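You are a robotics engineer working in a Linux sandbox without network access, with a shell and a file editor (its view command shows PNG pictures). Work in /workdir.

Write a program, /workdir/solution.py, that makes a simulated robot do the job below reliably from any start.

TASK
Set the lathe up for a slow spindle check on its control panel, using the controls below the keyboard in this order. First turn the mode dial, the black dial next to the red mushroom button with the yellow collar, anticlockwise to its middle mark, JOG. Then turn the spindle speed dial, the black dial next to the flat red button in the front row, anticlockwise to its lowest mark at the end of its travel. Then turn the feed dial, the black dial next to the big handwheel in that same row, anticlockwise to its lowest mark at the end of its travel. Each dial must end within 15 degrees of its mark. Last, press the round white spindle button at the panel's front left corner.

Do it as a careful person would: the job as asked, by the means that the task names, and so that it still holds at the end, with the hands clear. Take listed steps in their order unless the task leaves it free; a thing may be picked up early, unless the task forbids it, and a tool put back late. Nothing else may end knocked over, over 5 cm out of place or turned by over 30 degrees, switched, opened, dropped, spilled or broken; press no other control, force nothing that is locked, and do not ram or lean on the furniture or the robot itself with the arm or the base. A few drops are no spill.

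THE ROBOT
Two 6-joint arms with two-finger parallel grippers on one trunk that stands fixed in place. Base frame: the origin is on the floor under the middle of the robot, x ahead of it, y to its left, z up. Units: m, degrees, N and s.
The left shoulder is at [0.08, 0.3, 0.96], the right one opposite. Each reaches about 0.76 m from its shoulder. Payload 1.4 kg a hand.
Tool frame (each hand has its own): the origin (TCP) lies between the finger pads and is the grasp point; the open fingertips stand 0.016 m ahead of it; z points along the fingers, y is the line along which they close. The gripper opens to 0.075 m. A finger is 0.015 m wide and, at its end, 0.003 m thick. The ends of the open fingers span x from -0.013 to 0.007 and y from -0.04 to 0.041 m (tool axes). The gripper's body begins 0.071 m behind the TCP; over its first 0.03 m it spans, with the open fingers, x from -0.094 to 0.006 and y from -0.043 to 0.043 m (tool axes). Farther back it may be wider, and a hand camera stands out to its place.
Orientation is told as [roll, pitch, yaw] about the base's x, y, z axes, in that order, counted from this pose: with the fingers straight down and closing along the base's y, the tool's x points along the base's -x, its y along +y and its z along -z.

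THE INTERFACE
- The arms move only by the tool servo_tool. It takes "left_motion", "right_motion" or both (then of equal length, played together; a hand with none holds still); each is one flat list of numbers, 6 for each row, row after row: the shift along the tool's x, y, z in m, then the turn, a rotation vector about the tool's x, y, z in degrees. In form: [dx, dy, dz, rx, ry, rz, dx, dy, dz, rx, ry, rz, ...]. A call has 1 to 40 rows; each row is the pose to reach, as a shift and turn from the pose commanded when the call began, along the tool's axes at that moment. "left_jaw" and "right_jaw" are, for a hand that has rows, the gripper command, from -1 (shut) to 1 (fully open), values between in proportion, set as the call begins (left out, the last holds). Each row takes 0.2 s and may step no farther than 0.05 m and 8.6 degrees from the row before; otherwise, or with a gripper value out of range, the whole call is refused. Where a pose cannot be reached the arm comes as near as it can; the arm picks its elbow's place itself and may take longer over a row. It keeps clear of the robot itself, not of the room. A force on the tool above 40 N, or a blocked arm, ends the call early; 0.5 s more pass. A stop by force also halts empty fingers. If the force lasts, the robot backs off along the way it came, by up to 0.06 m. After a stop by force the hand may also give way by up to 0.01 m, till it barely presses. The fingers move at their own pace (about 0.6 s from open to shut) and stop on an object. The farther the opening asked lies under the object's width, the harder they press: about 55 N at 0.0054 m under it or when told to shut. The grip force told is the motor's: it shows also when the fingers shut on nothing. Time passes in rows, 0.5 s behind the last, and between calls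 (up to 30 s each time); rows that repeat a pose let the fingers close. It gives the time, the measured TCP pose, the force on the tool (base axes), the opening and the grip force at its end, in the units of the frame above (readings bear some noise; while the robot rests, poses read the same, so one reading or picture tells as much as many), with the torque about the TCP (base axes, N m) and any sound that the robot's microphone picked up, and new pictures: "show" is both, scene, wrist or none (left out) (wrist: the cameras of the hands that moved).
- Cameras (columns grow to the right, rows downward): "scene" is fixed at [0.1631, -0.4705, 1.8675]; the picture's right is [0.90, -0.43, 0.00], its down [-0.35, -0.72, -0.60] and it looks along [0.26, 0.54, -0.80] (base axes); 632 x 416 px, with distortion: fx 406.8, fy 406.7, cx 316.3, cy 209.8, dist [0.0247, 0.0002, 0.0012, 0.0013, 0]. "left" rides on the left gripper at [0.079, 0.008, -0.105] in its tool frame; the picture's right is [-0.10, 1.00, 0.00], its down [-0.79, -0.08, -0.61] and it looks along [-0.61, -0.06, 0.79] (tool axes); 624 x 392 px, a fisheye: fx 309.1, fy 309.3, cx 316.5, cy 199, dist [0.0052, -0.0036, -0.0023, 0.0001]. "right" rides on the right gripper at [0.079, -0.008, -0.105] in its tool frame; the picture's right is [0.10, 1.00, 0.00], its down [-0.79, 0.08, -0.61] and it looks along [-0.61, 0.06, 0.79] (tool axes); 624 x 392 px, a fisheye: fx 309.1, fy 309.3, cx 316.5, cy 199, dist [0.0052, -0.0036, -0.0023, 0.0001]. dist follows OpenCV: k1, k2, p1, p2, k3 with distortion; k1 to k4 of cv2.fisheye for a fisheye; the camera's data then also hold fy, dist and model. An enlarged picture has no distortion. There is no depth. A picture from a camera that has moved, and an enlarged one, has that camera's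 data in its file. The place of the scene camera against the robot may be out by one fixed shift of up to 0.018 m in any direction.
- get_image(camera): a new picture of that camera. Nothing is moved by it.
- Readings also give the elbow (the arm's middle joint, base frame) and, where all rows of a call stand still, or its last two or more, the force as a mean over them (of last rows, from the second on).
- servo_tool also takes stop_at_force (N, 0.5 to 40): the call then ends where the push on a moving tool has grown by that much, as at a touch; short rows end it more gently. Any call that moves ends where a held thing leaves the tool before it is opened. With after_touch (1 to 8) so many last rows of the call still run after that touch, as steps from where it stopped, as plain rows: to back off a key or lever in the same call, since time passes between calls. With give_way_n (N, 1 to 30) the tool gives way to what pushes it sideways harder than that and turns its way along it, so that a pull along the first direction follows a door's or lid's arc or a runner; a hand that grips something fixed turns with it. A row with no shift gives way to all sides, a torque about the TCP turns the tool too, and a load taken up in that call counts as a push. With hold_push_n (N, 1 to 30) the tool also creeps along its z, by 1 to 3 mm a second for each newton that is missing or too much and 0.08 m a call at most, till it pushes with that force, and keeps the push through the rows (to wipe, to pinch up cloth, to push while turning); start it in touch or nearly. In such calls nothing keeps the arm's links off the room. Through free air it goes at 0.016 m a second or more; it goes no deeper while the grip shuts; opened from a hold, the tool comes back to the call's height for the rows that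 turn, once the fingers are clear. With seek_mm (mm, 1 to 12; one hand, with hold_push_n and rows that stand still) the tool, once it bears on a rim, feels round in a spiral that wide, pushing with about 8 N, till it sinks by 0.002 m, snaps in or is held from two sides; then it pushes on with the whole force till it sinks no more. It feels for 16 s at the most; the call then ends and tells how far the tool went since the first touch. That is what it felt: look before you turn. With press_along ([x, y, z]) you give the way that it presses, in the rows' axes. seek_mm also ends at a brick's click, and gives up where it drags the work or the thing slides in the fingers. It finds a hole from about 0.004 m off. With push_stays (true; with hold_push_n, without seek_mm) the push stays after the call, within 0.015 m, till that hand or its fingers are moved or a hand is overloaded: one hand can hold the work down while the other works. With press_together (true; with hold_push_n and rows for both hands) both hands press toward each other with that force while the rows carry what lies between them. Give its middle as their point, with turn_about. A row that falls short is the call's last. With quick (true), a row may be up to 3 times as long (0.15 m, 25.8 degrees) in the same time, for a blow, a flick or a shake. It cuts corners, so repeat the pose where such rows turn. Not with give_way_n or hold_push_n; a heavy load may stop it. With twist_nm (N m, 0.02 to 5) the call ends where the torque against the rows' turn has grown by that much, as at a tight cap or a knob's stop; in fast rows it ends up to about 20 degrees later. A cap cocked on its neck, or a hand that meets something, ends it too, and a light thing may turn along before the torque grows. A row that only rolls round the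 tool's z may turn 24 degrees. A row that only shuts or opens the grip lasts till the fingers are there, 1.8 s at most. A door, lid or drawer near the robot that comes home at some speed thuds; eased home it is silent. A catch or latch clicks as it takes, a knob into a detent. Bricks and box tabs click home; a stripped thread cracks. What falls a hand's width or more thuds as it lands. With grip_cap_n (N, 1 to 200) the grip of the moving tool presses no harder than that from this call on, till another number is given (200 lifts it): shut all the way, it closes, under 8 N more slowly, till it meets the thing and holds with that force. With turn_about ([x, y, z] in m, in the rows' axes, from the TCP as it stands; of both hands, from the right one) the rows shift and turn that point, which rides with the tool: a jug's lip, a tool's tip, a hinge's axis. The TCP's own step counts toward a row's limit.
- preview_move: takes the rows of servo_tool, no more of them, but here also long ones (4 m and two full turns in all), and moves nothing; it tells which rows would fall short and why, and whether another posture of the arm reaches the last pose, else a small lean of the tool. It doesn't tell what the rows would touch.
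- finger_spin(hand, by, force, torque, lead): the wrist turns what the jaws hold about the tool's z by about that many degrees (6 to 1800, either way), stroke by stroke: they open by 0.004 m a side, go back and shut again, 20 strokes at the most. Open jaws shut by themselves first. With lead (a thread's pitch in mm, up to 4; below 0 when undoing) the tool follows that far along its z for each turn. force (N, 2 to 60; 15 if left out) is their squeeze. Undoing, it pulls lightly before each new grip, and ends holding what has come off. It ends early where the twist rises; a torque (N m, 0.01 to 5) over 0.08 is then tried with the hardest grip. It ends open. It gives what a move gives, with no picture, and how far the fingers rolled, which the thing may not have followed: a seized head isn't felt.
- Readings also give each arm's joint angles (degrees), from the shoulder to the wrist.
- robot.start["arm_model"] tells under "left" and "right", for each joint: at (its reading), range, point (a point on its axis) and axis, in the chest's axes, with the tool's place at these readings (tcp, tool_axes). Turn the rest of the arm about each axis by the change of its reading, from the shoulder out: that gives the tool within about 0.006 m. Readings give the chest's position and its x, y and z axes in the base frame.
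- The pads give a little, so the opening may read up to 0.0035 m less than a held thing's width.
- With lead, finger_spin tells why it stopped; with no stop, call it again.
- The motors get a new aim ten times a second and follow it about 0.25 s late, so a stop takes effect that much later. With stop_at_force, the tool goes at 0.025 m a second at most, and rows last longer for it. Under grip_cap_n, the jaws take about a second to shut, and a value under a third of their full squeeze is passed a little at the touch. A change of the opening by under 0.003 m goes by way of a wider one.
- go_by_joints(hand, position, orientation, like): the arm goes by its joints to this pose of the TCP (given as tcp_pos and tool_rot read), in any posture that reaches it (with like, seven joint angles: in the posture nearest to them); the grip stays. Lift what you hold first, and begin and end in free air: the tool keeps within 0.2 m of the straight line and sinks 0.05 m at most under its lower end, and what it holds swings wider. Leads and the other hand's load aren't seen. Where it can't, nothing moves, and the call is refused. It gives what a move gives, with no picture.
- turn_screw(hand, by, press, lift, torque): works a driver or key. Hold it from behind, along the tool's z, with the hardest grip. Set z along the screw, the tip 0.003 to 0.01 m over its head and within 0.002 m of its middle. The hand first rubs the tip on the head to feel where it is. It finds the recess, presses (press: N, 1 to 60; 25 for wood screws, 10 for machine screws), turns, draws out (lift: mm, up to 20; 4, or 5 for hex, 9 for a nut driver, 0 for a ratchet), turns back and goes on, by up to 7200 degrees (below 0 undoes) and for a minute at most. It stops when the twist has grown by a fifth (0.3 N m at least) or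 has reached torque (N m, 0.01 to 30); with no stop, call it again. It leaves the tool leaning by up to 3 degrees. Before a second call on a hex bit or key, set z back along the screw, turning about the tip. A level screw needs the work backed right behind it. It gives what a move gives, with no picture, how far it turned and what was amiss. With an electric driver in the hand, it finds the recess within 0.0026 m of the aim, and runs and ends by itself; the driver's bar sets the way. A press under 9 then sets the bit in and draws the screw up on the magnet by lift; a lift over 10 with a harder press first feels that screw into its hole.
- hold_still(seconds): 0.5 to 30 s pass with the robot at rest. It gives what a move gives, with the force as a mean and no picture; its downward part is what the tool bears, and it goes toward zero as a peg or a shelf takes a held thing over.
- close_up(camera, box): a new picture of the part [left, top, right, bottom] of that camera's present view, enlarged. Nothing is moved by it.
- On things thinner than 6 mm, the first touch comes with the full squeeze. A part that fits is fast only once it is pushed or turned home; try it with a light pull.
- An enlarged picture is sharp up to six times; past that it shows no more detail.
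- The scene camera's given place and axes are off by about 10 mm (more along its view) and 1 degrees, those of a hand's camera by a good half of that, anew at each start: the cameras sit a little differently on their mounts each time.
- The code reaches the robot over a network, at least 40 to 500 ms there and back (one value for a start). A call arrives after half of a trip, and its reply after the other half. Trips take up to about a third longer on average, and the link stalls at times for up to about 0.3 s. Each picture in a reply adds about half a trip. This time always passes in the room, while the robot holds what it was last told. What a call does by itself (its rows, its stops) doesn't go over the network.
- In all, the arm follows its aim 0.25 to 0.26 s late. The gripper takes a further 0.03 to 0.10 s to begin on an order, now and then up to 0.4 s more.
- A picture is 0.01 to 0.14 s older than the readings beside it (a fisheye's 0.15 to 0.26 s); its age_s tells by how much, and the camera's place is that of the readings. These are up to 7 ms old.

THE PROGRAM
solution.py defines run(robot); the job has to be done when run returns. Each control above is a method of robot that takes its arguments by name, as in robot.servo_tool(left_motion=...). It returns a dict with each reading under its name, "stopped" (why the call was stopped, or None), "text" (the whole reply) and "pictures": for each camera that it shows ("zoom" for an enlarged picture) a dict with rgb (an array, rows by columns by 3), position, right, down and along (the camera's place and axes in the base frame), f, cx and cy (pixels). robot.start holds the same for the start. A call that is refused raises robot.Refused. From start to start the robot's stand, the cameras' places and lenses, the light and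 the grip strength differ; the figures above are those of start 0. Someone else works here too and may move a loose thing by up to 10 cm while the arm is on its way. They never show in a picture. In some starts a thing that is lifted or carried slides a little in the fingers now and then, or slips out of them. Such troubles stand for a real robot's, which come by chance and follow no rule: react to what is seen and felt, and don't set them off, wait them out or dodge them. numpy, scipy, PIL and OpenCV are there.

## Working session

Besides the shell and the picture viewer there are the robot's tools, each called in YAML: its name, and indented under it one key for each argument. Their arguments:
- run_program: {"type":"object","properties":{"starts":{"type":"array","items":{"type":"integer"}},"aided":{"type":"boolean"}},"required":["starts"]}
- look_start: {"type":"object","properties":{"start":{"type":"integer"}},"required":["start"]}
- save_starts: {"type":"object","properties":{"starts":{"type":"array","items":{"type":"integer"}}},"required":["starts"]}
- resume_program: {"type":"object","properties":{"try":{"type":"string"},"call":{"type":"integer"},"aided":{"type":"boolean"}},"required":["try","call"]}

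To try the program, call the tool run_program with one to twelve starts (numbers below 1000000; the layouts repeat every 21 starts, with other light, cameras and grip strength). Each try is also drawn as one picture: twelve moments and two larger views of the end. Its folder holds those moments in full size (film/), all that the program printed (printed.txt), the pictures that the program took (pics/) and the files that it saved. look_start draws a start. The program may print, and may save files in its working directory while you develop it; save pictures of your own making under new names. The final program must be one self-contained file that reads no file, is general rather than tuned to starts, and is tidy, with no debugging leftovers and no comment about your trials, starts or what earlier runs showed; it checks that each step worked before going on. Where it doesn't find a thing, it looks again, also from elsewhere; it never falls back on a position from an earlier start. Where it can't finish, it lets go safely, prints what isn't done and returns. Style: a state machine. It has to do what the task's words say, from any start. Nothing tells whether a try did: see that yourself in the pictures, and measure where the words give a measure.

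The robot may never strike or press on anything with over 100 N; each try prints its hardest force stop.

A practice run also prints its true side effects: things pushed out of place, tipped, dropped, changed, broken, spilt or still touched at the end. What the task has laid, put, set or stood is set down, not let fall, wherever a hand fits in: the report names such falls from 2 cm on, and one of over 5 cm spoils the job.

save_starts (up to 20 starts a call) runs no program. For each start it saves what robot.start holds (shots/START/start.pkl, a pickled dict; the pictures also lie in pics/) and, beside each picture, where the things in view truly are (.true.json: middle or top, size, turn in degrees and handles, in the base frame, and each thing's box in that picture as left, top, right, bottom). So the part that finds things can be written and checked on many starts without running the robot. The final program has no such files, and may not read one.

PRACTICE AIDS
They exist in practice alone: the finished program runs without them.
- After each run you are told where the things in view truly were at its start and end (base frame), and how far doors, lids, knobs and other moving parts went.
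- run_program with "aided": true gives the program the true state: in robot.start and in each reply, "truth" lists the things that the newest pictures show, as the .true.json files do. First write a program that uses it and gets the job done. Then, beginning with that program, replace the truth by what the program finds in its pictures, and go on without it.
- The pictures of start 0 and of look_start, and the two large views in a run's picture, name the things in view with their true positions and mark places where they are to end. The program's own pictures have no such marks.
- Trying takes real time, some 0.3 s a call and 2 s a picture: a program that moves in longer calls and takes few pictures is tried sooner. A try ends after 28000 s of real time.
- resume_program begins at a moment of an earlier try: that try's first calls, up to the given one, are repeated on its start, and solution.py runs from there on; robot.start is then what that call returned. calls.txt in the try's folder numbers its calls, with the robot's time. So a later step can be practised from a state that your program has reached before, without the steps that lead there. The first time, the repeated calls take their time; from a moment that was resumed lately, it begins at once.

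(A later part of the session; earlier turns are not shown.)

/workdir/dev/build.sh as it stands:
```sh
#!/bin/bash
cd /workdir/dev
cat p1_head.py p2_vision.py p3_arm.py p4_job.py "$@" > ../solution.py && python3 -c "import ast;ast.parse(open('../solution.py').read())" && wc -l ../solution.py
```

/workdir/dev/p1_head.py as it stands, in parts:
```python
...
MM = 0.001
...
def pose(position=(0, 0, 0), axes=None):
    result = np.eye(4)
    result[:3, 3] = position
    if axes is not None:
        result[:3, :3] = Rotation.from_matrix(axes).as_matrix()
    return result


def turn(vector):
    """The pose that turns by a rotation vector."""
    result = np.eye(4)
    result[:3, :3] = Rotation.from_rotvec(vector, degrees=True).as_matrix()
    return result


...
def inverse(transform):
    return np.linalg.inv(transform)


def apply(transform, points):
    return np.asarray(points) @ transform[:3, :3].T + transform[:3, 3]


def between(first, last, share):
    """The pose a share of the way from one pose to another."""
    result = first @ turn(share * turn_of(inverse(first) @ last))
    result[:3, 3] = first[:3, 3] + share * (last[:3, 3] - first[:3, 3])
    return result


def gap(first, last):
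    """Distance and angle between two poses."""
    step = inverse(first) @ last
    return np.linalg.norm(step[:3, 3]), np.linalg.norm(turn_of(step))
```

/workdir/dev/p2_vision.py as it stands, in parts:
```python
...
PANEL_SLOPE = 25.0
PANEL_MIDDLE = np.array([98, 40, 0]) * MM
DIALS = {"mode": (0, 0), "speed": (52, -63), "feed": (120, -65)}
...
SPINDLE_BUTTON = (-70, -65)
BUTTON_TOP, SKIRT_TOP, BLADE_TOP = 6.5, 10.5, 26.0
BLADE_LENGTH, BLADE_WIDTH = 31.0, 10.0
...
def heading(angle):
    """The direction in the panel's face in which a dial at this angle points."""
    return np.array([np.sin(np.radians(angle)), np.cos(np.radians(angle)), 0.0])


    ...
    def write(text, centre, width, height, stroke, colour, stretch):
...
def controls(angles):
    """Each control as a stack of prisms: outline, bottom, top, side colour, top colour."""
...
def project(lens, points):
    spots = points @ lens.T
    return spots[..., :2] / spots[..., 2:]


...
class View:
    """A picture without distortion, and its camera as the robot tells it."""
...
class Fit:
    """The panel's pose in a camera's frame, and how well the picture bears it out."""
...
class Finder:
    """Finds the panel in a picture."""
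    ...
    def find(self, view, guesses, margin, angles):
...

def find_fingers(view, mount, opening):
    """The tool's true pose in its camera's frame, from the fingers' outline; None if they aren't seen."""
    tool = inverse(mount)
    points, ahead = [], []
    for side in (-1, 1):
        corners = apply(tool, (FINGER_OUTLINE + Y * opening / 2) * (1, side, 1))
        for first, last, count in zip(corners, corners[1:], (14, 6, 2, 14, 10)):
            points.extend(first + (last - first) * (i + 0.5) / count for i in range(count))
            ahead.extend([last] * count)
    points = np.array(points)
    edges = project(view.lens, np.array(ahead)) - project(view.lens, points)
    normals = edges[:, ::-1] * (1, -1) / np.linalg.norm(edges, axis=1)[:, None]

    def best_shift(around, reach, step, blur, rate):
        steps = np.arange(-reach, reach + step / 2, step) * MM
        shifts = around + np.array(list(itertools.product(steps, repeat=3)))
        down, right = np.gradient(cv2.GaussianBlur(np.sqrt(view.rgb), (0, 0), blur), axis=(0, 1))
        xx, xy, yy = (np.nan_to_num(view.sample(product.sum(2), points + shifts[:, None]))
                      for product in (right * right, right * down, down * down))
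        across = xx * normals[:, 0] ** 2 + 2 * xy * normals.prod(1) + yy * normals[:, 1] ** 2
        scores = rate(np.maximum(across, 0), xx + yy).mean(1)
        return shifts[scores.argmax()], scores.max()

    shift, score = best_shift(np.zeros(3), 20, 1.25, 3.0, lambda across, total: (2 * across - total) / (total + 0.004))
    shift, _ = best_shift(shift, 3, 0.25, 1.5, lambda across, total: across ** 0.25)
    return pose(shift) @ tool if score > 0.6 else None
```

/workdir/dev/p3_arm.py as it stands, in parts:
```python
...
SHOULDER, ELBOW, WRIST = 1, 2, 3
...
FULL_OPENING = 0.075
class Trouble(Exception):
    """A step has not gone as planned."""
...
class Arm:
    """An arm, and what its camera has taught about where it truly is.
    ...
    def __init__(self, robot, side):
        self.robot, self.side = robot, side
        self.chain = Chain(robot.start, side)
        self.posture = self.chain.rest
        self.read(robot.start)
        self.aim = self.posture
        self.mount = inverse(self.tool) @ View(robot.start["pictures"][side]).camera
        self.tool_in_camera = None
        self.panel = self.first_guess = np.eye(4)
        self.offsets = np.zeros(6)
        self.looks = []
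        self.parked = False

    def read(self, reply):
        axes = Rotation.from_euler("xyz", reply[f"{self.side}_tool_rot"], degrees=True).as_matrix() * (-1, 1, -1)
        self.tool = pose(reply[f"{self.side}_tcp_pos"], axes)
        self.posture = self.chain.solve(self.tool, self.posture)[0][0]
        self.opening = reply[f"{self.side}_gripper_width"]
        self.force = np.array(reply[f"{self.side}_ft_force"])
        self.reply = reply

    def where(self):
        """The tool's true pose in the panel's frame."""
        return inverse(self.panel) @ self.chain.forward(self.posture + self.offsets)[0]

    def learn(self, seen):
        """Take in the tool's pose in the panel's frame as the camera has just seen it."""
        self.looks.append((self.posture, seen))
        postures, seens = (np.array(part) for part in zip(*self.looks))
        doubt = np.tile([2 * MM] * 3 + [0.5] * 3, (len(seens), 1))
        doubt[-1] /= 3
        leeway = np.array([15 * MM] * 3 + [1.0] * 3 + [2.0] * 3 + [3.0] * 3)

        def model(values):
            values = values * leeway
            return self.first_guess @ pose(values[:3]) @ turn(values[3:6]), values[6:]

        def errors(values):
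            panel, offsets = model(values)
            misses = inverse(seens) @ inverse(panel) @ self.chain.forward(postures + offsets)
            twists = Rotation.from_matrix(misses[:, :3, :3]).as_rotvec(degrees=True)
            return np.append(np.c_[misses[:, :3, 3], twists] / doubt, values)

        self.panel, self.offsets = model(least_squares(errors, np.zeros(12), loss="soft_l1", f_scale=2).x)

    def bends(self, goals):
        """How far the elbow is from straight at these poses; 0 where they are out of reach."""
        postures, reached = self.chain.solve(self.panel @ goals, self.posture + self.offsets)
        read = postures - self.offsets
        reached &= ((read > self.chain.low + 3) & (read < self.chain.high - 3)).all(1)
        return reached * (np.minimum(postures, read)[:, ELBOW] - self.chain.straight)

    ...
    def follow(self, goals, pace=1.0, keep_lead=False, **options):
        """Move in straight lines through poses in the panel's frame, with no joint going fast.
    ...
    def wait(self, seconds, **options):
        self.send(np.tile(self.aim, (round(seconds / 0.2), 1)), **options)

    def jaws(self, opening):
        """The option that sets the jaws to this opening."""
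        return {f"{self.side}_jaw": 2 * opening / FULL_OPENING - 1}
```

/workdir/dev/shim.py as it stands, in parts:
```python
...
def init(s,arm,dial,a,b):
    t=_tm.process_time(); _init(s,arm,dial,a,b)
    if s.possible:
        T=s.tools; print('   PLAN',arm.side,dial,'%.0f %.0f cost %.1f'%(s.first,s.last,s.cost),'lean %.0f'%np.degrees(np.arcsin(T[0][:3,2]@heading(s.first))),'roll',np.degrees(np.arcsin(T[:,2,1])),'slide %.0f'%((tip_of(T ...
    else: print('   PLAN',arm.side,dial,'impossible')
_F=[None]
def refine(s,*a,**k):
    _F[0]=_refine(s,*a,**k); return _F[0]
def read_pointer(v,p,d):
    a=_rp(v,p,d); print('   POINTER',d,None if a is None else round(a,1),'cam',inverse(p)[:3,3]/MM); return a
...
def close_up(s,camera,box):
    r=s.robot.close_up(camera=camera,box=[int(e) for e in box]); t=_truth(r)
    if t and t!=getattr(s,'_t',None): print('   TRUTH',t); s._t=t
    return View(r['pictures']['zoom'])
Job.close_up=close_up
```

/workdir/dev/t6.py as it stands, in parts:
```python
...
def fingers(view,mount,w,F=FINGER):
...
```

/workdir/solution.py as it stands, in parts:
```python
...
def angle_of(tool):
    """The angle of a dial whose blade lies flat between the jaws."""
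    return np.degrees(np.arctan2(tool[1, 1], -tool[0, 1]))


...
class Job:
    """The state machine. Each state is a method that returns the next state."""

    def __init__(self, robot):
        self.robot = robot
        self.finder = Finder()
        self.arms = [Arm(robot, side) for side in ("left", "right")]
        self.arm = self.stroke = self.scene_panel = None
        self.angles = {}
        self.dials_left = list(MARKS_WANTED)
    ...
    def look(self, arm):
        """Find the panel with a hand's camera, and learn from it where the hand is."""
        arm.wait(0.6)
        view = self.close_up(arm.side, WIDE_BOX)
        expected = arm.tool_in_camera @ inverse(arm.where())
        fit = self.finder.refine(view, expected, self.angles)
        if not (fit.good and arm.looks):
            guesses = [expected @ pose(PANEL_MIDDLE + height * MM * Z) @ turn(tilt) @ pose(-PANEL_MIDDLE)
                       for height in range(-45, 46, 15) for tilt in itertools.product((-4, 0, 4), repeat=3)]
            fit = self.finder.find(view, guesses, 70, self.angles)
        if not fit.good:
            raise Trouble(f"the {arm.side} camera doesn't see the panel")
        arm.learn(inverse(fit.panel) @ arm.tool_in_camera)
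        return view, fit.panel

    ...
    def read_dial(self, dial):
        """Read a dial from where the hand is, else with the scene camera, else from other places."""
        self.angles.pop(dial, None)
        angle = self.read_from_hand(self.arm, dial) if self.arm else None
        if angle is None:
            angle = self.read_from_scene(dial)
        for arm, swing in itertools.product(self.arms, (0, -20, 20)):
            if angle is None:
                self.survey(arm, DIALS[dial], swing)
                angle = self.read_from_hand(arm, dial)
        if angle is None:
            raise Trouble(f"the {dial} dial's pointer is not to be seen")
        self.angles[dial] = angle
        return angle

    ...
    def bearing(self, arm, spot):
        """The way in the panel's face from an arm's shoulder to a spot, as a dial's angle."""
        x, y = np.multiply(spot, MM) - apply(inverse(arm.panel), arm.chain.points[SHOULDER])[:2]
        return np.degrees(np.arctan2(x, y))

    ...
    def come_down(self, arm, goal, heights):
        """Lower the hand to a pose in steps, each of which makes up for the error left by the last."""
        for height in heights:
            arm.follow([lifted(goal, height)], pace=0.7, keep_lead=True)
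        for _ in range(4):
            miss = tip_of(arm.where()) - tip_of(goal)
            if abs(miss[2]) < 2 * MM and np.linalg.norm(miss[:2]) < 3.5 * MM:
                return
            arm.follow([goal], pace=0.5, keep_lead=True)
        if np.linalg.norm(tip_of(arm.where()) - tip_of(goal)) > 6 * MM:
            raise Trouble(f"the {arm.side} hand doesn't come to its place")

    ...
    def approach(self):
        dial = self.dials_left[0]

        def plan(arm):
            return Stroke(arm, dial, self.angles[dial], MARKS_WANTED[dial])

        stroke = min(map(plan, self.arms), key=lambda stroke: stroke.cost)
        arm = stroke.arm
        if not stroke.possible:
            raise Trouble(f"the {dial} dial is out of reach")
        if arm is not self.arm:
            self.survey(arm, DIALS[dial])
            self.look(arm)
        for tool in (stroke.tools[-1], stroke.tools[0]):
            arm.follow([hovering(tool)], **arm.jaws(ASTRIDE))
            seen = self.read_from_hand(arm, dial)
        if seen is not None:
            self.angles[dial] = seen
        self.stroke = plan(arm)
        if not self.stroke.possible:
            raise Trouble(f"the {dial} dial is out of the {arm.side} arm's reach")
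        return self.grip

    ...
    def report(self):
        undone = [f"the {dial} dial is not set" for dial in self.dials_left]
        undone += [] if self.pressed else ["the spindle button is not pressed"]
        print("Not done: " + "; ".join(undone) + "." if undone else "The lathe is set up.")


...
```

View /workdir/dev/m0.png

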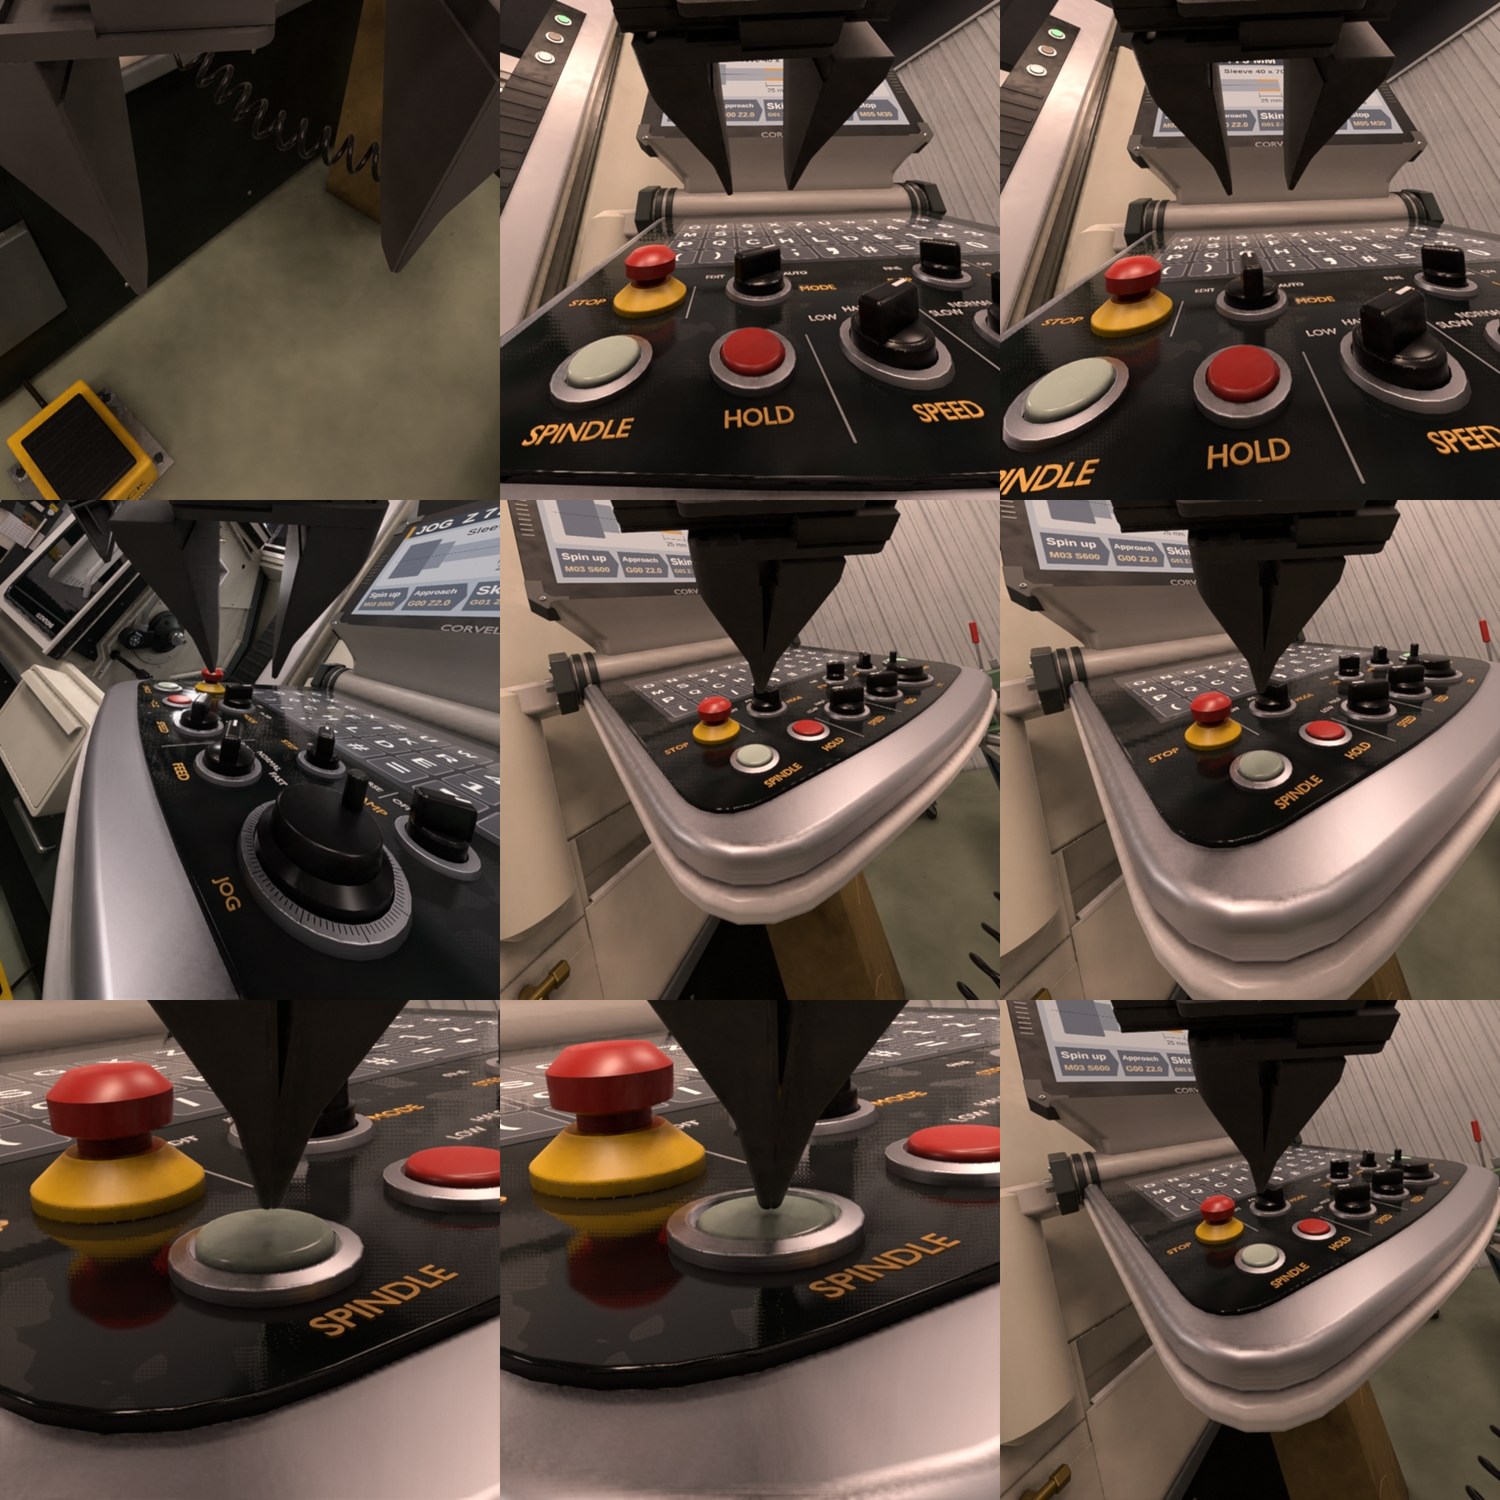

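```bash
cd /workdir; grep -h -i "reach" runs/00*/printed.txt | sed -E "s/.*(\[.*reach.*)/\1/" | cut -c1-330 | head -4; grep -h -B1 -i "reach" runs/005*/printed.txt | head -2 | cut -c1-300
cd dev; cat > p4_job.py <<'EOF'


# ---------------------------------------------------------------- how the hand goes at a control

FINGERTIP = np.array([6.7, 0, 16]) * MM
UPRIGHT = pose(axes=np.c_[-Y, -X, -Z])
GRIP_HEIGHT, HOVER, SLANT = 16 * MM, 55 * MM, 0.64
LEANS = np.arange(30, 57, 2.0)
ROLLS = np.arange(-16, 17, 2.0)
SLIDES = np.array([4, 0, -4]) * MM
LEAST_BEND, EASY_BEND, LONGEST_STROKE = 12.0, 34.0, 75.0


def hand_pose(spot, height, angle, lean, roll=0.0, slide=0.0):
    """The tool with the lowest corner of its fingertips at a height over a spot (mm) of the face.

    It heads the way of a dial at this angle, is slid along that way, leans back against it
    and is rolled about it.
    """
    pads = 5 * MM * Z
    return (pose((*np.multiply(spot, MM), height)) @ turn(-angle * Z) @ pose(slide * Y + pads) @ turn(roll * Y)
            @ pose(-pads) @ turn(lean * X) @ UPRIGHT @ pose(-FINGERTIP))


def tip_of(tool):
    return apply(tool, FINGERTIP)


def angle_of(tool):
    """The angle of a dial whose blade lies flat between the jaws."""
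    return np.degrees(np.arctan2(tool[1, 1], -tool[0, 1]))


def raised(tool, height):
    """The tool drawn up and back, on a slant that asks no more reach of the arm."""
    return pose(height * (Z - SLANT * heading(angle_of(tool)))) @ tool


def strain(bends, leans, rolls=0.0):
    """What speaks against a pose of the hand.

    The controls lie near the end of the arms' reach. Leaning the hand back gains reach, but
    brings its camera down toward the panel; rolling it gains reach, but skews the grip.
    """
    cost = (np.maximum(0, EASY_BEND - bends) / 9) ** 2 + (rolls / 8) ** 2
    cost += ((leans - 38) / 14) ** 2 + (np.maximum(0, leans - 50) / 5) ** 2
    return np.where(bends >= LEAST_BEND, cost, np.inf)


class Stroke:
    """The easiest way for an arm to turn a dial toward its mark, as far as one grip allows."""

    def __init__(self, arm, dial, first, mark):
        last = first + (mark - first) / (1 + abs(mark - first) // LONGEST_STROKE)
        angles = np.linspace(first, last, 2 + int(abs(last - first) / 12))
        choices = list(itertools.product(LEANS, SLIDES, angles, ROLLS))
        shape = len(LEANS) * len(SLIDES), len(angles), len(ROLLS)
        tools = np.array([hand_pose(DIALS[dial], GRIP_HEIGHT, angle, lean, roll, slide)
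                          for lean, slide, angle, roll in choices])
        leans, slides, _, rolls = np.transpose(choices)
        costs = strain(arm.bends(tools), leans, rolls) + ((slides - SLIDES[0]) / (6 * MM)) ** 2
        costs = costs.reshape(shape)
        worst_so_far = np.maximum.accumulate(costs.min(2), axis=1)
        count = max(2, np.isfinite(worst_so_far).sum(1).max())
        grip = worst_so_far[:, count - 1].argmin()
        self.arm = arm
        self.cost = worst_so_far[grip, count - 1] + 10 * (len(angles) - count)
        self.tools = tools.reshape(*shape, 4, 4)[grip, np.arange(count), costs[grip, :count].argmin(1)]


# ---------------------------------------------------------------- the job

DIAL_GOALS = {"mode": 0.0, "speed": -60.0, "feed": -60.0}
NEAR_ENOUGH, STILL_ALLOWED = 7.0, 12.0
STROKES_PER_DIAL, TROUBLES_ALLOWED = 7, 6
WIDE_BOX, FINGER_BOX = (110, 0, 520, 260), (170, 80, 460, 290)
ASTRIDE, GRIP_FORCE = 30 * MM, 30.0
PRESS_STEP, PRESS_STEPS, PRESS_FORCE = 3 * MM, 14, 25.0


class Job:
    """The state machine. Each state is a method that returns the next state."""

    def __init__(self, robot):
        self.robot = robot
        self.finder = Finder()
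        self.arms = [Arm(robot, side) for side in ("left", "right")]
        self.arms_up = False
        self.arm = self.panel = self.stroke = self.over_button = None
        self.angles = {}
        self.dials_left = list(DIAL_GOALS)
        self.strokes = dict.fromkeys(DIAL_GOALS, 0)
        self.troubles = 0
        self.pressed = False

    def run(self):
        state = self.find_panel
        while state:
            try:
                state = state()
            except (Trouble, self.robot.Refused) as trouble:
                print(f"Trouble in {state.__name__}: {trouble}.")
                self.troubles += 1
                state = self.recover if self.troubles <= TROUBLES_ALLOWED + 3 else None
        undone = [f"the {dial} dial is not set" for dial in self.dials_left]
        undone += ["the spindle button is not pressed"] * (not self.pressed)
        undone += ["a hand is still over the panel"] * (self.arm is not None)
        print(f"Not done: {'; '.join(undone)}." if undone else "The lathe is set up for the spindle check.")

    # ------------------------------------------------------------ states

    def next_step(self):
        if self.pressed or self.troubles > TROUBLES_ALLOWED:
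            return self.withdraw
        if not self.arms_up:
            return self.raise_arms
        if self.panel is None:
            return self.find_panel_again
        return self.check_dial if self.dials_left else self.check_all_dials

    def find_panel(self):
        self.panel = self.search_widely("scene")
        return self.next_step

    def raise_arms(self):
        for arm in self.arms:
            self.calibrate(arm)
            arm.follow([parking_pose(arm, 0.26, 0.08, 30), parking_pose(arm)])
            if gap(arm.where(), parking_pose(arm))[0] > 0.04:
                raise Trouble(f"the {arm.side} hand has not come up")
            self.calibrate(arm)
        self.arms_up = True
        for arm in self.arms:
            arm.expect_panel(self.panel)
        return self.next_step

    def find_panel_again(self):
        self.panel = self.search_widely("scene")
        for pitch, arm in itertools.product((60, 45), self.arms):
            if self.panel is None:
                arm.follow([parking_pose(arm, pitch=pitch)])
                arm.wait(1.0)
                self.panel = self.search_widely(arm.side)
        if self.panel is None:
            raise Trouble("the panel is not to be seen")
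        for arm in self.arms:
            arm.expect_panel(self.panel)
        return self.next_step

    def check_dial(self):
        dial = self.dials_left[0]
        error = abs(self.read_dial(dial) - DIAL_GOALS[dial])
        if error > NEAR_ENOUGH and self.strokes[dial] < STROKES_PER_DIAL:
            return self.approach_dial
        if error > STILL_ALLOWED:
            return self.withdraw
        print(f"The {dial} dial is at its mark, within {error:.0f} degrees.")
        self.dials_left.pop(0)
        return self.next_step

    def approach_dial(self):
        dial = self.dials_left[0]
        self.strokes[dial] += 1
        stroke = self.plan_stroke(self.arms, dial)
        arm = stroke.arm
        if arm is not self.arm:
            self.survey(arm, DIALS[dial])
            self.look(arm)
        # A look at either end of the stroke teaches where the hand will truly be along it.
        for tool in (stroke.tools[-1], stroke.tools[0]):
            arm.follow([raised(tool, HOVER)], **arm.jaws(ASTRIDE))
            angle = read_pointer(*self.look(arm), dial)
            if angle is not None:
                self.angles[dial] = angle
        if abs(self.angles[dial] - DIAL_GOALS[dial]) <= NEAR_ENOUGH:
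            return self.check_dial
        self.stroke = self.plan_stroke([arm], dial)
        return self.grip_dial

    def grip_dial(self):
        arm = self.arm
        self.come_down(arm, self.stroke.tools[0])
        arm.wait(1.4, grip_cap_n=GRIP_FORCE, **arm.jaws(0))
        if not 0.5 < arm.opening / (BLADE_WIDTH * MM) < 1.7:
            raise Trouble(f"the jaws don't hold the blade; they stand at {arm.opening / MM:.0f} mm")
        return self.turn_dial

    def turn_dial(self):
        self.angles.pop(self.dials_left[0])
        self.arm.follow(self.stroke.tools[1:], pace=0.8)
        return self.release_dial

    def release_dial(self):
        self.let_go(self.arm)
        return self.check_dial

    def check_all_dials(self):
        arm, self.over_button = self.plan_press(self.arms)
        self.survey(arm, SPINDLE_BUTTON)
        self.dials_left = [dial for dial, goal in DIAL_GOALS.items() if abs(self.read_dial(dial) - goal) > STILL_ALLOWED]
        return self.check_dial if self.dials_left else self.approach_button

    def approach_button(self):
        arm, tool = self.plan_press(self.arms)
        if arm is not self.arm:
            self.survey(arm, SPINDLE_BUTTON)
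            self.look(arm)
        arm.follow([raised(tool, HOVER)], grip_cap_n=GRIP_FORCE, **arm.jaws(0))
        self.look(arm)
        _, self.over_button = self.plan_press([arm])
        return self.press_button

    def press_button(self):
        arm = self.arm
        clicks = arm.clicks
        try:
            self.come_down(arm, self.over_button)
            at_rest = arm.force
            for _ in range(PRESS_STEPS):
                last_step = arm.clicks > clicks
                arm.follow([pose(-PRESS_STEP * Z) @ arm.where()], keep_lead=True)
                if last_step or abs((arm.force - at_rest) @ arm.panel[:3, 2]) > PRESS_FORCE:
                    break
        finally:
            *spot, height = tip_of(arm.where()) / MM
            on_cap = np.linalg.norm(np.subtract(spot, SPINDLE_BUTTON)) < 9
            self.pressed = on_cap and (arm.clicks > clicks or height < BUTTON_TOP - 2)
        if not self.pressed:
            raise Trouble("the spindle button has not gone in")
        print("The spindle button is pressed.")
        arm.follow([pose(0.01 * Z) @ arm.where(), raised(self.over_button, HOVER)], pace=0.8)
        return self.withdraw

    def recover(self):
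        if self.arm:
            self.let_go(self.arm)
            self.park()
        return self.next_step

    def withdraw(self):
        self.park()

    # ------------------------------------------------------------ planning

    def plan_stroke(self, arms, dial):
        stroke = min((Stroke(arm, dial, self.angles[dial], DIAL_GOALS[dial]) for arm in arms), key=lambda s: s.cost)
        if np.isinf(stroke.cost):
            raise Trouble(f"the {dial} dial is out of reach")
        return stroke

    def plan_press(self, arms):
        """The arm that presses the button best, and its pose just over the cap."""
        options = []
        for arm in arms:
            way = bearing(arm, SPINDLE_BUTTON)
            tools = np.array([hand_pose(SPINDLE_BUTTON, (BUTTON_TOP + 6) * MM, way, lean) for lean in LEANS])
            options.extend(zip(strain(arm.bends(tools), LEANS), [arm] * len(tools), tools))
        cost, arm, tool = min(options, key=lambda option: option[0])
        if np.isinf(cost):
            raise Trouble("the spindle button is out of reach")
        return arm, tool

    # ------------------------------------------------------------ moving

    def park(self):
        if self.arm:
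            self.arm.follow([raised(self.arm.where(), 0.04), parking_pose(self.arm)])
            self.arm = None

    def survey(self, arm, spot, swing=0.0):
        """Bring a hand to where its camera sees a spot from well above; one arm works at a time."""
        if arm is not self.arm:
            self.park()
        self.arm = arm
        arm.follow([raised(hand_pose(spot, 0, bearing(arm, spot) + swing, 44, slide=-0.04), 0.12)])

    def come_down(self, arm, goal):
        """Lower the hand to a pose in steps, each of which makes up for the error left by the last."""
        arm.follow([raised(goal, HOVER), raised(goal, 0.04)])
        self.look(arm)
        for height in (28, 18, 10, 4, 0):
            arm.follow([raised(goal, height * MM)], pace=0.7, keep_lead=True)
        for _ in range(5):
            miss = (tip_of(arm.where()) - tip_of(goal)) / MM
            if abs(miss[2]) < 2.5 and np.linalg.norm(miss[:2]) < 4:
                return
            arm.follow([between(arm.where(), goal, 0.6)], pace=0.5, keep_lead=True)
        if np.linalg.norm(tip_of(arm.where()) - tip_of(goal)) > 6 * MM:
            raise Trouble(f"the {arm.side} hand doesn't come to its place")

    def let_go(self, arm):
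        """Take the strain off the arm, open the jaws and lift the hand clear of the controls."""
        arm.follow([arm.where()])
        arm.wait(0.8, **arm.jaws(max(ASTRIDE, min(arm.opening, FULL_OPENING))))
        arm.follow([raised(arm.where(), HOVER)], pace=0.8)

    # ------------------------------------------------------------ looking

    def close_up(self, camera, box):
        return View(self.robot.close_up(camera=camera, box=[int(edge) for edge in box])["pictures"]["zoom"])

    def search_widely(self, camera):
        """The panel's pose, looked for anywhere in front of the robot; None if it isn't seen."""
        height, width = self.robot.start["pictures"][camera]["rgb"].shape[:2]
        view = self.close_up(camera, (0, 0, width, height))
        levels = np.arange(0.95, 1.36, 0.025 if camera == "scene" else 0.0125)
        guesses = [inverse(view.camera) @ pose((0.65, 0, level)) @ turn((yaw - 90) * Z) @ turn(PANEL_SLOPE * X)
                   @ pose(-PANEL_MIDDLE) for level in levels for yaw in range(-40, 41, 4)]
        fit = self.finder.find(view, guesses, 300, {})
        return view.camera @ fit.panel if fit.good else None

    def calibrate(self, arm):
        """Find where a hand's camera truly sits against its fingers."""
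        if not arm.calibrated:
            tool = find_fingers(self.close_up(arm.side, FINGER_BOX), arm.tool_in_camera, arm.opening)
            if tool is not None:
                arm.tool_in_camera, arm.calibrated = tool, True

    def look(self, arm):
        """Find the panel with a hand's camera, and learn from it where the hand is."""
        arm.wait(0.6)
        view = self.close_up(arm.side, WIDE_BOX)
        expected = arm.tool_in_camera @ inverse(arm.where())
        fit = self.finder.refine(view, expected, self.angles) if arm.looks else Fit(expected)
        if not fit.good:
            guesses = [expected @ pose(PANEL_MIDDLE + height * MM * Z) @ turn(tilt) @ pose(-PANEL_MIDDLE)
                       for height in range(-45, 46, 15) for tilt in itertools.product((-4, 0, 4), repeat=3)]
            fit = self.finder.find(view, guesses, 70, self.angles)
        if not fit.good:
            raise Trouble(f"the {arm.side} camera doesn't see the panel")
        arm.learn(inverse(fit.panel) @ arm.tool_in_camera)
        return view, fit.panel

    def read_from_scene(self, dial):
        scene = View(self.robot.start["pictures"]["scene"])
        centre = apply(inverse(scene.camera) @ self.panel, np.array([60, -10, 0]) * MM)
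        spot, half = project(scene.lens, centre), np.array([0.15, 0.12]) * scene.lens[0, 0] / centre[2]
        low, high = np.maximum(spot - half, 0), np.minimum(spot + half, scene.size)
        if (high - low < half).any():
            return None
        view = self.close_up("scene", (*low, *high))
        fit = self.finder.refine(view, inverse(view.camera) @ self.panel, self.angles)
        return read_pointer(view, fit.panel, dial) if fit.good else None

    def read_dial(self, dial):
        """Read a dial from where the hand is, else with the scene camera, else from other places."""
        self.angles.pop(dial, None)
        angle = read_pointer(*self.look(self.arm), dial) if self.arm else None
        if angle is None:
            angle = self.read_from_scene(dial)
        for arm in sorted(self.arms, key=lambda arm: arm is not self.arm):
            for swing in (0, -15, 15):
                if angle is None:
                    self.survey(arm, DIALS[dial], swing)
                    angle = read_pointer(*self.look(arm), dial)
        if angle is None:
            raise Trouble(f"the {dial} dial's pointer is not to be seen")
        self.angles[dial] = angle
        return angle


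def run(robot):
    Job(robot).run()
EOF
python3 - <<'EOF'
s=open('p4_job.py').read()
s=s.replace('''def strain(bends''','''def bearing(arm, spot):
    """The way in the panel's face from an arm's shoulder to a spot (mm), as a dial's angle."""
    x, y = np.multiply(spot, MM) - apply(inverse(arm.panel), arm.chain.points[SHOULDER])[:2]
    return np.degrees(np.arctan2(x, y))


def parking_pose(arm, ahead=0.28, above=0.28, pitch=60):
    """A pose drawn back toward the arm's own shoulder, with the fingers pitched up from straight down."""
    return inverse(arm.panel) @ pose(arm.chain.points[SHOULDER] + ahead * X + above * Z) @ turn((180 - pitch) * Y)


def strain(bends''')
s=s.replace("arm, self.over_button = self.plan_press(self.arms)\n        self.survey","arm, _ = self.plan_press(self.arms)\n        self.survey")
open('p4_job.py','w').write(s)
s=open('p3_arm.py').read()
s=s.replace('''        self.posture = self.chain.rest
        self.read(robot.start)
        self.aim = self.posture
        self.mount = inverse(self.tool) @ View(robot.start["pictures"][side]).camera
        self.tool_in_camera = None
''','''        self.posture = self.chain.rest
        self.clicks = 0
        self.read(robot.start)
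        self.aim = self.posture
        self.tool_in_camera = inverse(View(robot.start["pictures"][side]).camera) @ self.tool
        self.calibrated = False
''').replace("        self.parked = False\n","")
s=s.replace('''        self.reply = reply
''','''        self.clicks += "click" in reply["text"]
        self.reply = reply
''')
s=s.replace('''    def learn(self''','''    def expect_panel(self, panel):
        if panel is not None:
            self.panel = self.first_guess = panel

    def learn(self''')
open('p3_arm.py','w').write(s)
s=open('p2_vision.py').read()
s=s.replace('''def find_fingers(view, mount, opening):
    """The tool's true pose in its camera's frame, from the fingers' outline; None if they aren't seen."""
    tool = inverse(mount)
''','''def find_fingers(view, tool, opening):
    """Put right the tool's pose in its camera's frame by the fingers' outline; None if they aren't seen."""
''')
open('p2_vision.py','w').write(s)
s=open('shim.py').read()
a=s.index('    if s.possible:'); b=s.index('_F=[None]')
s=s[:a]+'''    if np.isfinite(s.cost):
        T=s.tools; print('   PLAN',arm.side,dial,'%.0f %.0f cost %.1f'%(a,angle_of(T[-1]),s.cost),'lean %.0f'%np.degrees(np.arcsin(T[0][:3,2]@heading(a))),'roll',np.degrees(np.arcsin(T[:,2,1])),'slide %.0f'%((tip_of(T[0])[:2]/MM-DIALS[dial])@heading(a)[:2]),'bend',arm.bends(T))
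    else: print('   PLAN',arm.side,dial,'impossible')
'''+s[b:]
s+='''
_ff=find_fingers
def find_fingers(v,t,o):
    r=_ff(v,t,o); print('   FINGERS',None if r is None else (r[:3,3]-t[:3,3])/MM); return r
_cd=Job.come_down
def come_down(s,arm,goal):
    print('   GOAL',tip_of(goal)/MM); _cd(s,arm,goal); print('   MISS',(tip_of(arm.where())-tip_of(goal))/MM)
Job.come_down=come_down
_run=Job.run
def jrun(s):
    import builtins,io,contextlib
    buf=io.StringIO()
    try:
        with contextlib.redirect_stdout(buf): _run(s)
    finally:
        open('log.txt','w').write(buf.getvalue())
        print('\\n'.join(l for l in buf.getvalue().split('\\n') if l[:1].isalpha()))
Job.run=jrun
'''
open('shim.py','w').write(s)
EOF
./build.sh shim.py
```

```text
left hand would fall short: row 2 (row 2: joint 4 at its end (1 is at the shoulder); short by 0.484 m and 0.0 degrees; no clear posture reaches the last pose from here)
left hand would fall short: row 2 (row 2: joint 4 at its end (1 is at the shoulder); short by 0.475 m and 0.0 degrees; no clear posture reaches the last pose from here)
["left hand out of reach, approached as far as the arm can: row 6 (row 6: the arm can't take that pose from this posture; short by 0.02 m and 1.0 degrees)", "left joints allow a turn about the tool's z of: [110.0, -120.0]"]
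["left hand out of reach, approached as far as the arm can: row 1 (row 1: the arm can't take that pose from this posture; short by 0.006 m and 0.0 degrees)", "left joints allow a turn about the tool's z of: [110.0, -120.0]"]
look t 7.3 err [-22.   45.6 -10.5] [-2.3  3.9  1. ] F [1.1, -0.6, 1.1] M [-0.03, 0.1, -0.01] q [29.2, 31.1, 0.0, 17.0, 66.3, 108.5, -1.7] w 0.075 0.1 None
    ["left hand out of reach, approached as far as the arm can: row 6 (row 6: the arm can't take that pose from this posture; short by 0.02 m and 1.0 degrees)", "left joints allow a turn about the tool's z of: [110.0, -120.0]"]
1007 ../solution.py
```

run_program:
  starts: [1,3,7]
  aided: true

```text
start 1: the program ran to its end; ended at 134 s after 62 calls; force stops 0; side effects: none; picture: runs/011_start1/film.png
truly, at the start (base frame, m): mode dial middle [0.63, -0.005, 1.147], turned to 120.0 degrees (shut 0.0, open 120.0); spindle speed dial middle [0.587, -0.07, 1.121], turned to 120.0 degrees (shut 0.0, open 120.0); feed dial middle [0.602, -0.136, 1.12], turned to 60.0 degrees (shut 0.0, open 120.0); spindle button middle [0.559, 0.049, 1.113], slid to -0.0 (shut 0.0, open 0.003); route card middle [0.283, -0.396, 0.72], turned -37.0 degrees; ink pad middle [0.413, -0.485, 0.728], turned -45.0 degrees; marker pen middle [0.251, -0.527, 0.729], turned -51.0 degrees; jog handwheel middle [0.628, -0.208, 1.122], turned to 0.0 degrees (shut 0.0, open 360.0); air gun middle [0.742, -0.274, 1.03], turned 14.0 degrees; cycle start button middle [0.684, -0.27, 1.133], slid to -0.0 (shut 0.0, open 0.003); air gun trigger middle [0.741, -0.275, 1.055], turned to -0.0 degrees (shut 0.0, open 5.0); white wiper cloth middle [0.526, -0.636, 0.723], its own corners [[0.368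, -0.65, 0.725], [0.533, -0.791, 0.723], [0.677, -0.624, 0.724], [0.511, -0.483, 0.723]], 100% lying open; work lamp switch middle [0.686, -0.208, 1.15], turned to 90.0 degrees (shut 0.0, open 90.0); feed hold button middle [0.573, -0.009, 1.113], slid to -0.0 (shut 0.0, open 0.003); emergency stop middle [0.602, 0.058, 1.152], slid to 0.0 (shut 0.0, open 0.007); jog step dial middle [0.667, -0.133, 1.15], turned to 0.0 degrees (shut 0.0, open 90.0)
truly, at the end (base frame, m): mode dial middle [0.63, -0.005, 1.147], turned to 60.1 degrees (shut 0.0, open 120.0); spindle speed dial middle [0.587, -0.07, 1.121], turned to 120.0 degrees (shut 0.0, open 120.0); feed dial middle [0.602, -0.136, 1.12], turned to 60.0 degrees (shut 0.0, open 120.0); spindle button middle [0.559, 0.049, 1.113], slid to -0.0 (shut 0.0, open 0.003); feed hold button middle [0.573, -0.009, 1.113], slid to -0.0 (shut 0.0, open 0.003); emergency stop middle [0.602, 0.058, 1.152], slid to 0.0 (shut 0.0, open 0.007); jog step dial middle [0.667, -0.133, 1.15], turned to 0.0 degrees (shut 0.0, open 90.0); jog handwheel middle [0.628, -0.208, 1.122], turned to 0.0 degrees (shut 0.0, open 360.0); work lamp switch middle [0.686, -0.208, 1.15], turned to 90.0 degrees (shut 0.0, open 90.0); cycle start button middle [0.684, -0.27, 1.133], slid to -0.0 (shut 0.0, open 0.003); air gun trigger middle [0.741, -0.275, 1.055], turned to -0.0 degrees (shut 0.0, open 5.0); air gun middle [0.742, -0.274, 1.03], turned 14.0 degrees; panel lock switch middle [0.864, -0.32, 1.167], turned to 90.0 degrees (shut 0.0, open 90.0)
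truly, parts that move: mode dial turns from 0 (shut) to 120 (open) degrees: 120 at the start, 60.1 to 120 on the way, 60.1 at the end; spindle speed dial turns from 0 (shut) to 120 (open) degrees: 120 at the start, 120 to 120 on the way, 120 at the end; feed dial turns from 0 (shut) to 120 (open) degrees: 60 at the start, 60 to 60 on the way, 60 at the end; spindle button slides from 0 (shut) to 3 (open) mm: -0 at the start, -0 to -0 on the way, -0 at the end; jog handwheel turns from 0 (shut) to 360 (open) degrees: 0 at the start, 0 to 0 on the way, 0 at the end; cycle start button slides from 0 (shut) to 3 (open) mm: -0 at the start, -0 to -0 on the way, -0 at the end; air gun trigger turns from 0 (shut) to 5 (open) degrees: -0 at the start, -0 to -0 on the way, -0 at the end; work lamp switch turns from 0 (shut) to 90 (open) degrees: 90 at the start, 90 to 90 on the way, 90 at the end
The mode dial is at its mark, within 2 degrees.
Trouble in grip_dial: the right arm can't reach there.
Trouble in recover: the right arm can't reach there.
Trouble in recover: the right arm can't reach there.
Trouble in recover: the right arm can't reach there.
Trouble in recover: the right arm can't reach there.
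Trouble in recover: the right arm can't reach there.
Trouble in recover: the right arm can't reach there.
Trouble in recover: the right arm can't reach there.
Trouble in recover: the right arm can't reach there.
Trouble in recover: the right arm can't reach there.
Not done: the speed dial is not set; the feed dial is not set; the spindle button is not pressed; a hand is still over the panel.

start 3: the program ran to its end; ended at 413 s after 193 calls; force stops 0; side effects: none; picture: runs/011_start3/film.png
truly, at the start (base frame, m): mode dial middle [0.594, 0.03, 1.147], turned to 120.0 degrees (shut 0.0, open 120.0); spindle speed dial middle [0.552, -0.035, 1.121], turned to 120.0 degrees (shut 0.0, open 120.0); feed dial middle [0.567, -0.101, 1.12], turned to 60.0 degrees (shut 0.0, open 120.0); spindle button middle [0.523, 0.084, 1.113], slid to -0.0 (shut 0.0, open 0.003); ink pad middle [0.378, -0.449, 0.728], turned -45.0 degrees; route card middle [0.247, -0.361, 0.72], turned -37.0 degrees; marker pen middle [0.216, -0.491, 0.729], turned -51.0 degrees; jog handwheel middle [0.593, -0.173, 1.122], turned to 0.0 degrees (shut 0.0, open 360.0); air gun middle [0.706, -0.239, 1.03], turned 14.0 degrees; white wiper cloth middle [0.491, -0.601, 0.723], its own corners [[0.332, -0.615, 0.725], [0.498, -0.756, 0.723], [0.641, -0.589, 0.724], [0.476, -0.448, 0.723]], 100% lying open; cycle start button middle [0.648, -0.235, 1.133], slid to -0.0 (shut 0.0, open 0.003); emergency stop middle [0.567, 0.093, 1.152], slid to 0.0 (shut 0.0, open 0.007); feed hold button middle [0.538, 0.026, 1.113], slid to -0.0 (shut 0.0, open 0.003); metal sleeve middle [0.138, -0.548, 0.759], turned -45.0 degrees; work lamp switch middle [0.65, -0.173, 1.15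], turned to 90.0 degrees (shut 0.0, open 90.0); jog step dial middle [0.631, -0.098, 1.15], turned to 0.0 degrees (shut 0.0, open 90.0)
truly, at the end (base frame, m): mode dial middle [0.594, 0.03, 1.147], turned to 60.1 degrees (shut 0.0, open 120.0); spindle speed dial middle [0.552, -0.035, 1.121], turned to 0.9 degrees (shut 0.0, open 120.0); feed dial middle [0.567, -0.101, 1.12], turned to 0.6 degrees (shut 0.0, open 120.0); spindle button middle [0.523, 0.084, 1.113], slid to -0.0 (shut 0.0, open 0.003); jog handwheel middle [0.593, -0.173, 1.122], turned to 0.0 degrees (shut 0.0, open 360.0); emergency stop middle [0.567, 0.093, 1.152], slid to 0.0 (shut 0.0, open 0.007); cycle start button middle [0.648, -0.235, 1.133], slid to -0.0 (shut 0.0, open 0.003); work lamp switch middle [0.65, -0.173, 1.15], turned to 90.0 degrees (shut 0.0, open 90.0); feed hold button middle [0.538, 0.026, 1.113], slid to -0.0 (shut 0.0, open 0.003); jog step dial middle [0.631, -0.098, 1.15], turned to 0.0 degrees (shut 0.0, open 90.0); air gun middle [0.706, -0.239, 1.03], turned 14.0 degrees
truly, parts that move: mode dial turns from 0 (shut) to 120 (open) degrees: 120 at the start, 60.1 to 120 on the way, 60.1 at the end; spindle speed dial turns from 0 (shut) to 120 (open) degrees: 120 at the start, 0.9 to 120 on the way, 0.9 at the end; feed dial turns from 0 (shut) to 120 (open) degrees: 60 at the start, 0.6 to 60.4 on the way, 0.6 at the end; spindle button slides from 0 (shut) to 3 (open) mm: -0 at the start, -0 to 3 on the way, -0 at the end; jog handwheel turns from 0 (shut) to 360 (open) degrees: 0 at the start, 0 to 0 on the way, 0 at the end; cycle start button slides from 0 (shut) to 3 (open) mm: -0 at the start, -0 to -0 on the way, -0 at the end; emergency stop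 slides from 0 (shut) to 7 (open) mm: 0 at the start, 0 to 0 on the way, 0 at the end; feed hold button slides from 0 (shut) to 3 (open) mm: -0 at the start, -0 to -0 on the way, -0 at the end
The mode dial is at its mark, within 1 degrees.
The speed dial is at its mark, within 2 degrees.
The feed dial is at its mark, within 2 degrees.
Trouble in approach_dial: the right arm can't reach there.
The feed dial is at its mark, within 0 degrees.
Trouble in approach_dial: the right arm can't reach there.
The feed dial is at its mark, within 0 degrees.
Trouble in approach_dial: the right arm can't reach there.
The feed dial is at its mark, within 0 degrees.
The spindle button is pressed.
The lathe is set up for the spindle check.

start 7: the program ran to its end; ended at 278 s after 144 calls; force stops 0; side effects: none; picture: runs/011_start7/film.png
truly, at the start (base frame, m): mode dial middle [0.63, -0.005, 1.147], turned to 120.0 degrees (shut 0.0, open 120.0); spindle speed dial middle [0.587, -0.07, 1.121], turned to 120.0 degrees (shut 0.0, open 120.0); feed dial middle [0.602, -0.136, 1.12], turned to 60.0 degrees (shut 0.0, open 120.0); spindle button middle [0.559, 0.049, 1.113], slid to -0.0 (shut 0.0, open 0.003); route card middle [0.283, -0.396, 0.72], turned -37.0 degrees; ink pad middle [0.413, -0.485, 0.728], turned -45.0 degrees; marker pen middle [0.251, -0.527, 0.729], turned -51.0 degrees; jog handwheel middle [0.628, -0.208, 1.122], turned to 0.0 degrees (shut 0.0, open 360.0); air gun middle [0.742, -0.274, 1.03], turned 14.0 degrees; metal sleeve middle [0.173, -0.583, 0.759], turned -45.0 degrees; cycle start button middle [0.684, -0.27, 1.133], slid to -0.0 (shut 0.0, open 0.003); air gun trigger middle [0.741, -0.275, 1.055], turned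 to -0.0 degrees (shut 0.0, open 5.0); white wiper cloth middle [0.526, -0.636, 0.723], its own corners [[0.368, -0.65, 0.725], [0.533, -0.791, 0.723], [0.677, -0.624, 0.724], [0.511, -0.483, 0.723]], 100% lying open; work lamp switch middle [0.686, -0.208, 1.15], turned to 90.0 degrees (shut 0.0, open 90.0); feed hold button middle [0.573, -0.009, 1.113], slid to -0.0 (shut 0.0, open 0.003); emergency stop middle [0.602, 0.058, 1.152], slid to 0.0 (shut 0.0, open 0.007)
truly, at the end (base frame, m): mode dial middle [0.63, -0.005, 1.147], turned to 60.5 degrees (shut 0.0, open 120.0); spindle speed dial middle [0.587, -0.07, 1.121], turned to 0.4 degrees (shut 0.0, open 120.0); feed dial middle [0.602, -0.136, 1.12], turned to 0.4 degrees (shut 0.0, open 120.0); spindle button middle [0.559, 0.049, 1.113], slid to -0.0 (shut 0.0, open 0.003); jog handwheel middle [0.628, -0.208, 1.122], turned to 0.0 degrees (shut 0.0, open 360.0); cycle start button middle [0.684, -0.27, 1.133], slid to -0.0 (shut 0.0, open 0.003); emergency stop middle [0.602, 0.058, 1.152], slid to 0.0 (shut 0.0, open 0.007); work lamp switch middle [0.686, -0.208, 1.15], turned to 90.0 degrees (shut 0.0, open 90.0); jog step dial middle [0.667, -0.133, 1.15], turned to 0.0 degrees (shut 0.0, open 90.0); feed hold button middle [0.573, -0.009, 1.113], slid to -0.0 (shut 0.0, open 0.003); air gun trigger middle [0.741, -0.275, 1.055], turned to -0.0 degrees (shut 0.0, open 5.0); air gun middle [0.742, -0.274, 1.03], turned 14.0 degrees
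truly, parts that move: mode dial turns from 0 (shut) to 120 (open) degrees: 120 at the start, 60.5 to 120 on the way, 60.5 at the end; spindle speed dial turns from 0 (shut) to 120 (open) degrees: 120 at the start, 0.4 to 120 on the way, 0.4 at the end; feed dial turns from 0 (shut) to 120 (open) degrees: 60 at the start, 0.4 to 60.3 on the way, 0.4 at the end; spindle button slides from 0 (shut) to 3 (open) mm: -0 at the start, -0 to 2.9 on the way, -0 at the end; jog handwheel turns from 0 (shut) to 360 (open) degrees: 0 at the start, 0 to 0 on the way, 0 at the end; cycle start button slides from 0 (shut) to 3 (open) mm: -0 at the start, -0 to -0 on the way, -0 at the end; air gun trigger turns from 0 (shut) to 5 (open) degrees: -0 at the start, -0 to -0 on the way, -0 at the end; work lamp switch turns from 0 (shut) to 90 (open) degrees: 90 at the start, 90 to 90 on the way, 90 at the end
The mode dial is at its mark, within 1 degrees.
Trouble in approach_dial: the right arm can't reach there.
The speed dial is at its mark, within 3 degrees.
The feed dial is at its mark, within 3 degrees.
The spindle button is pressed.
The lathe is set up for the spindle check.
```

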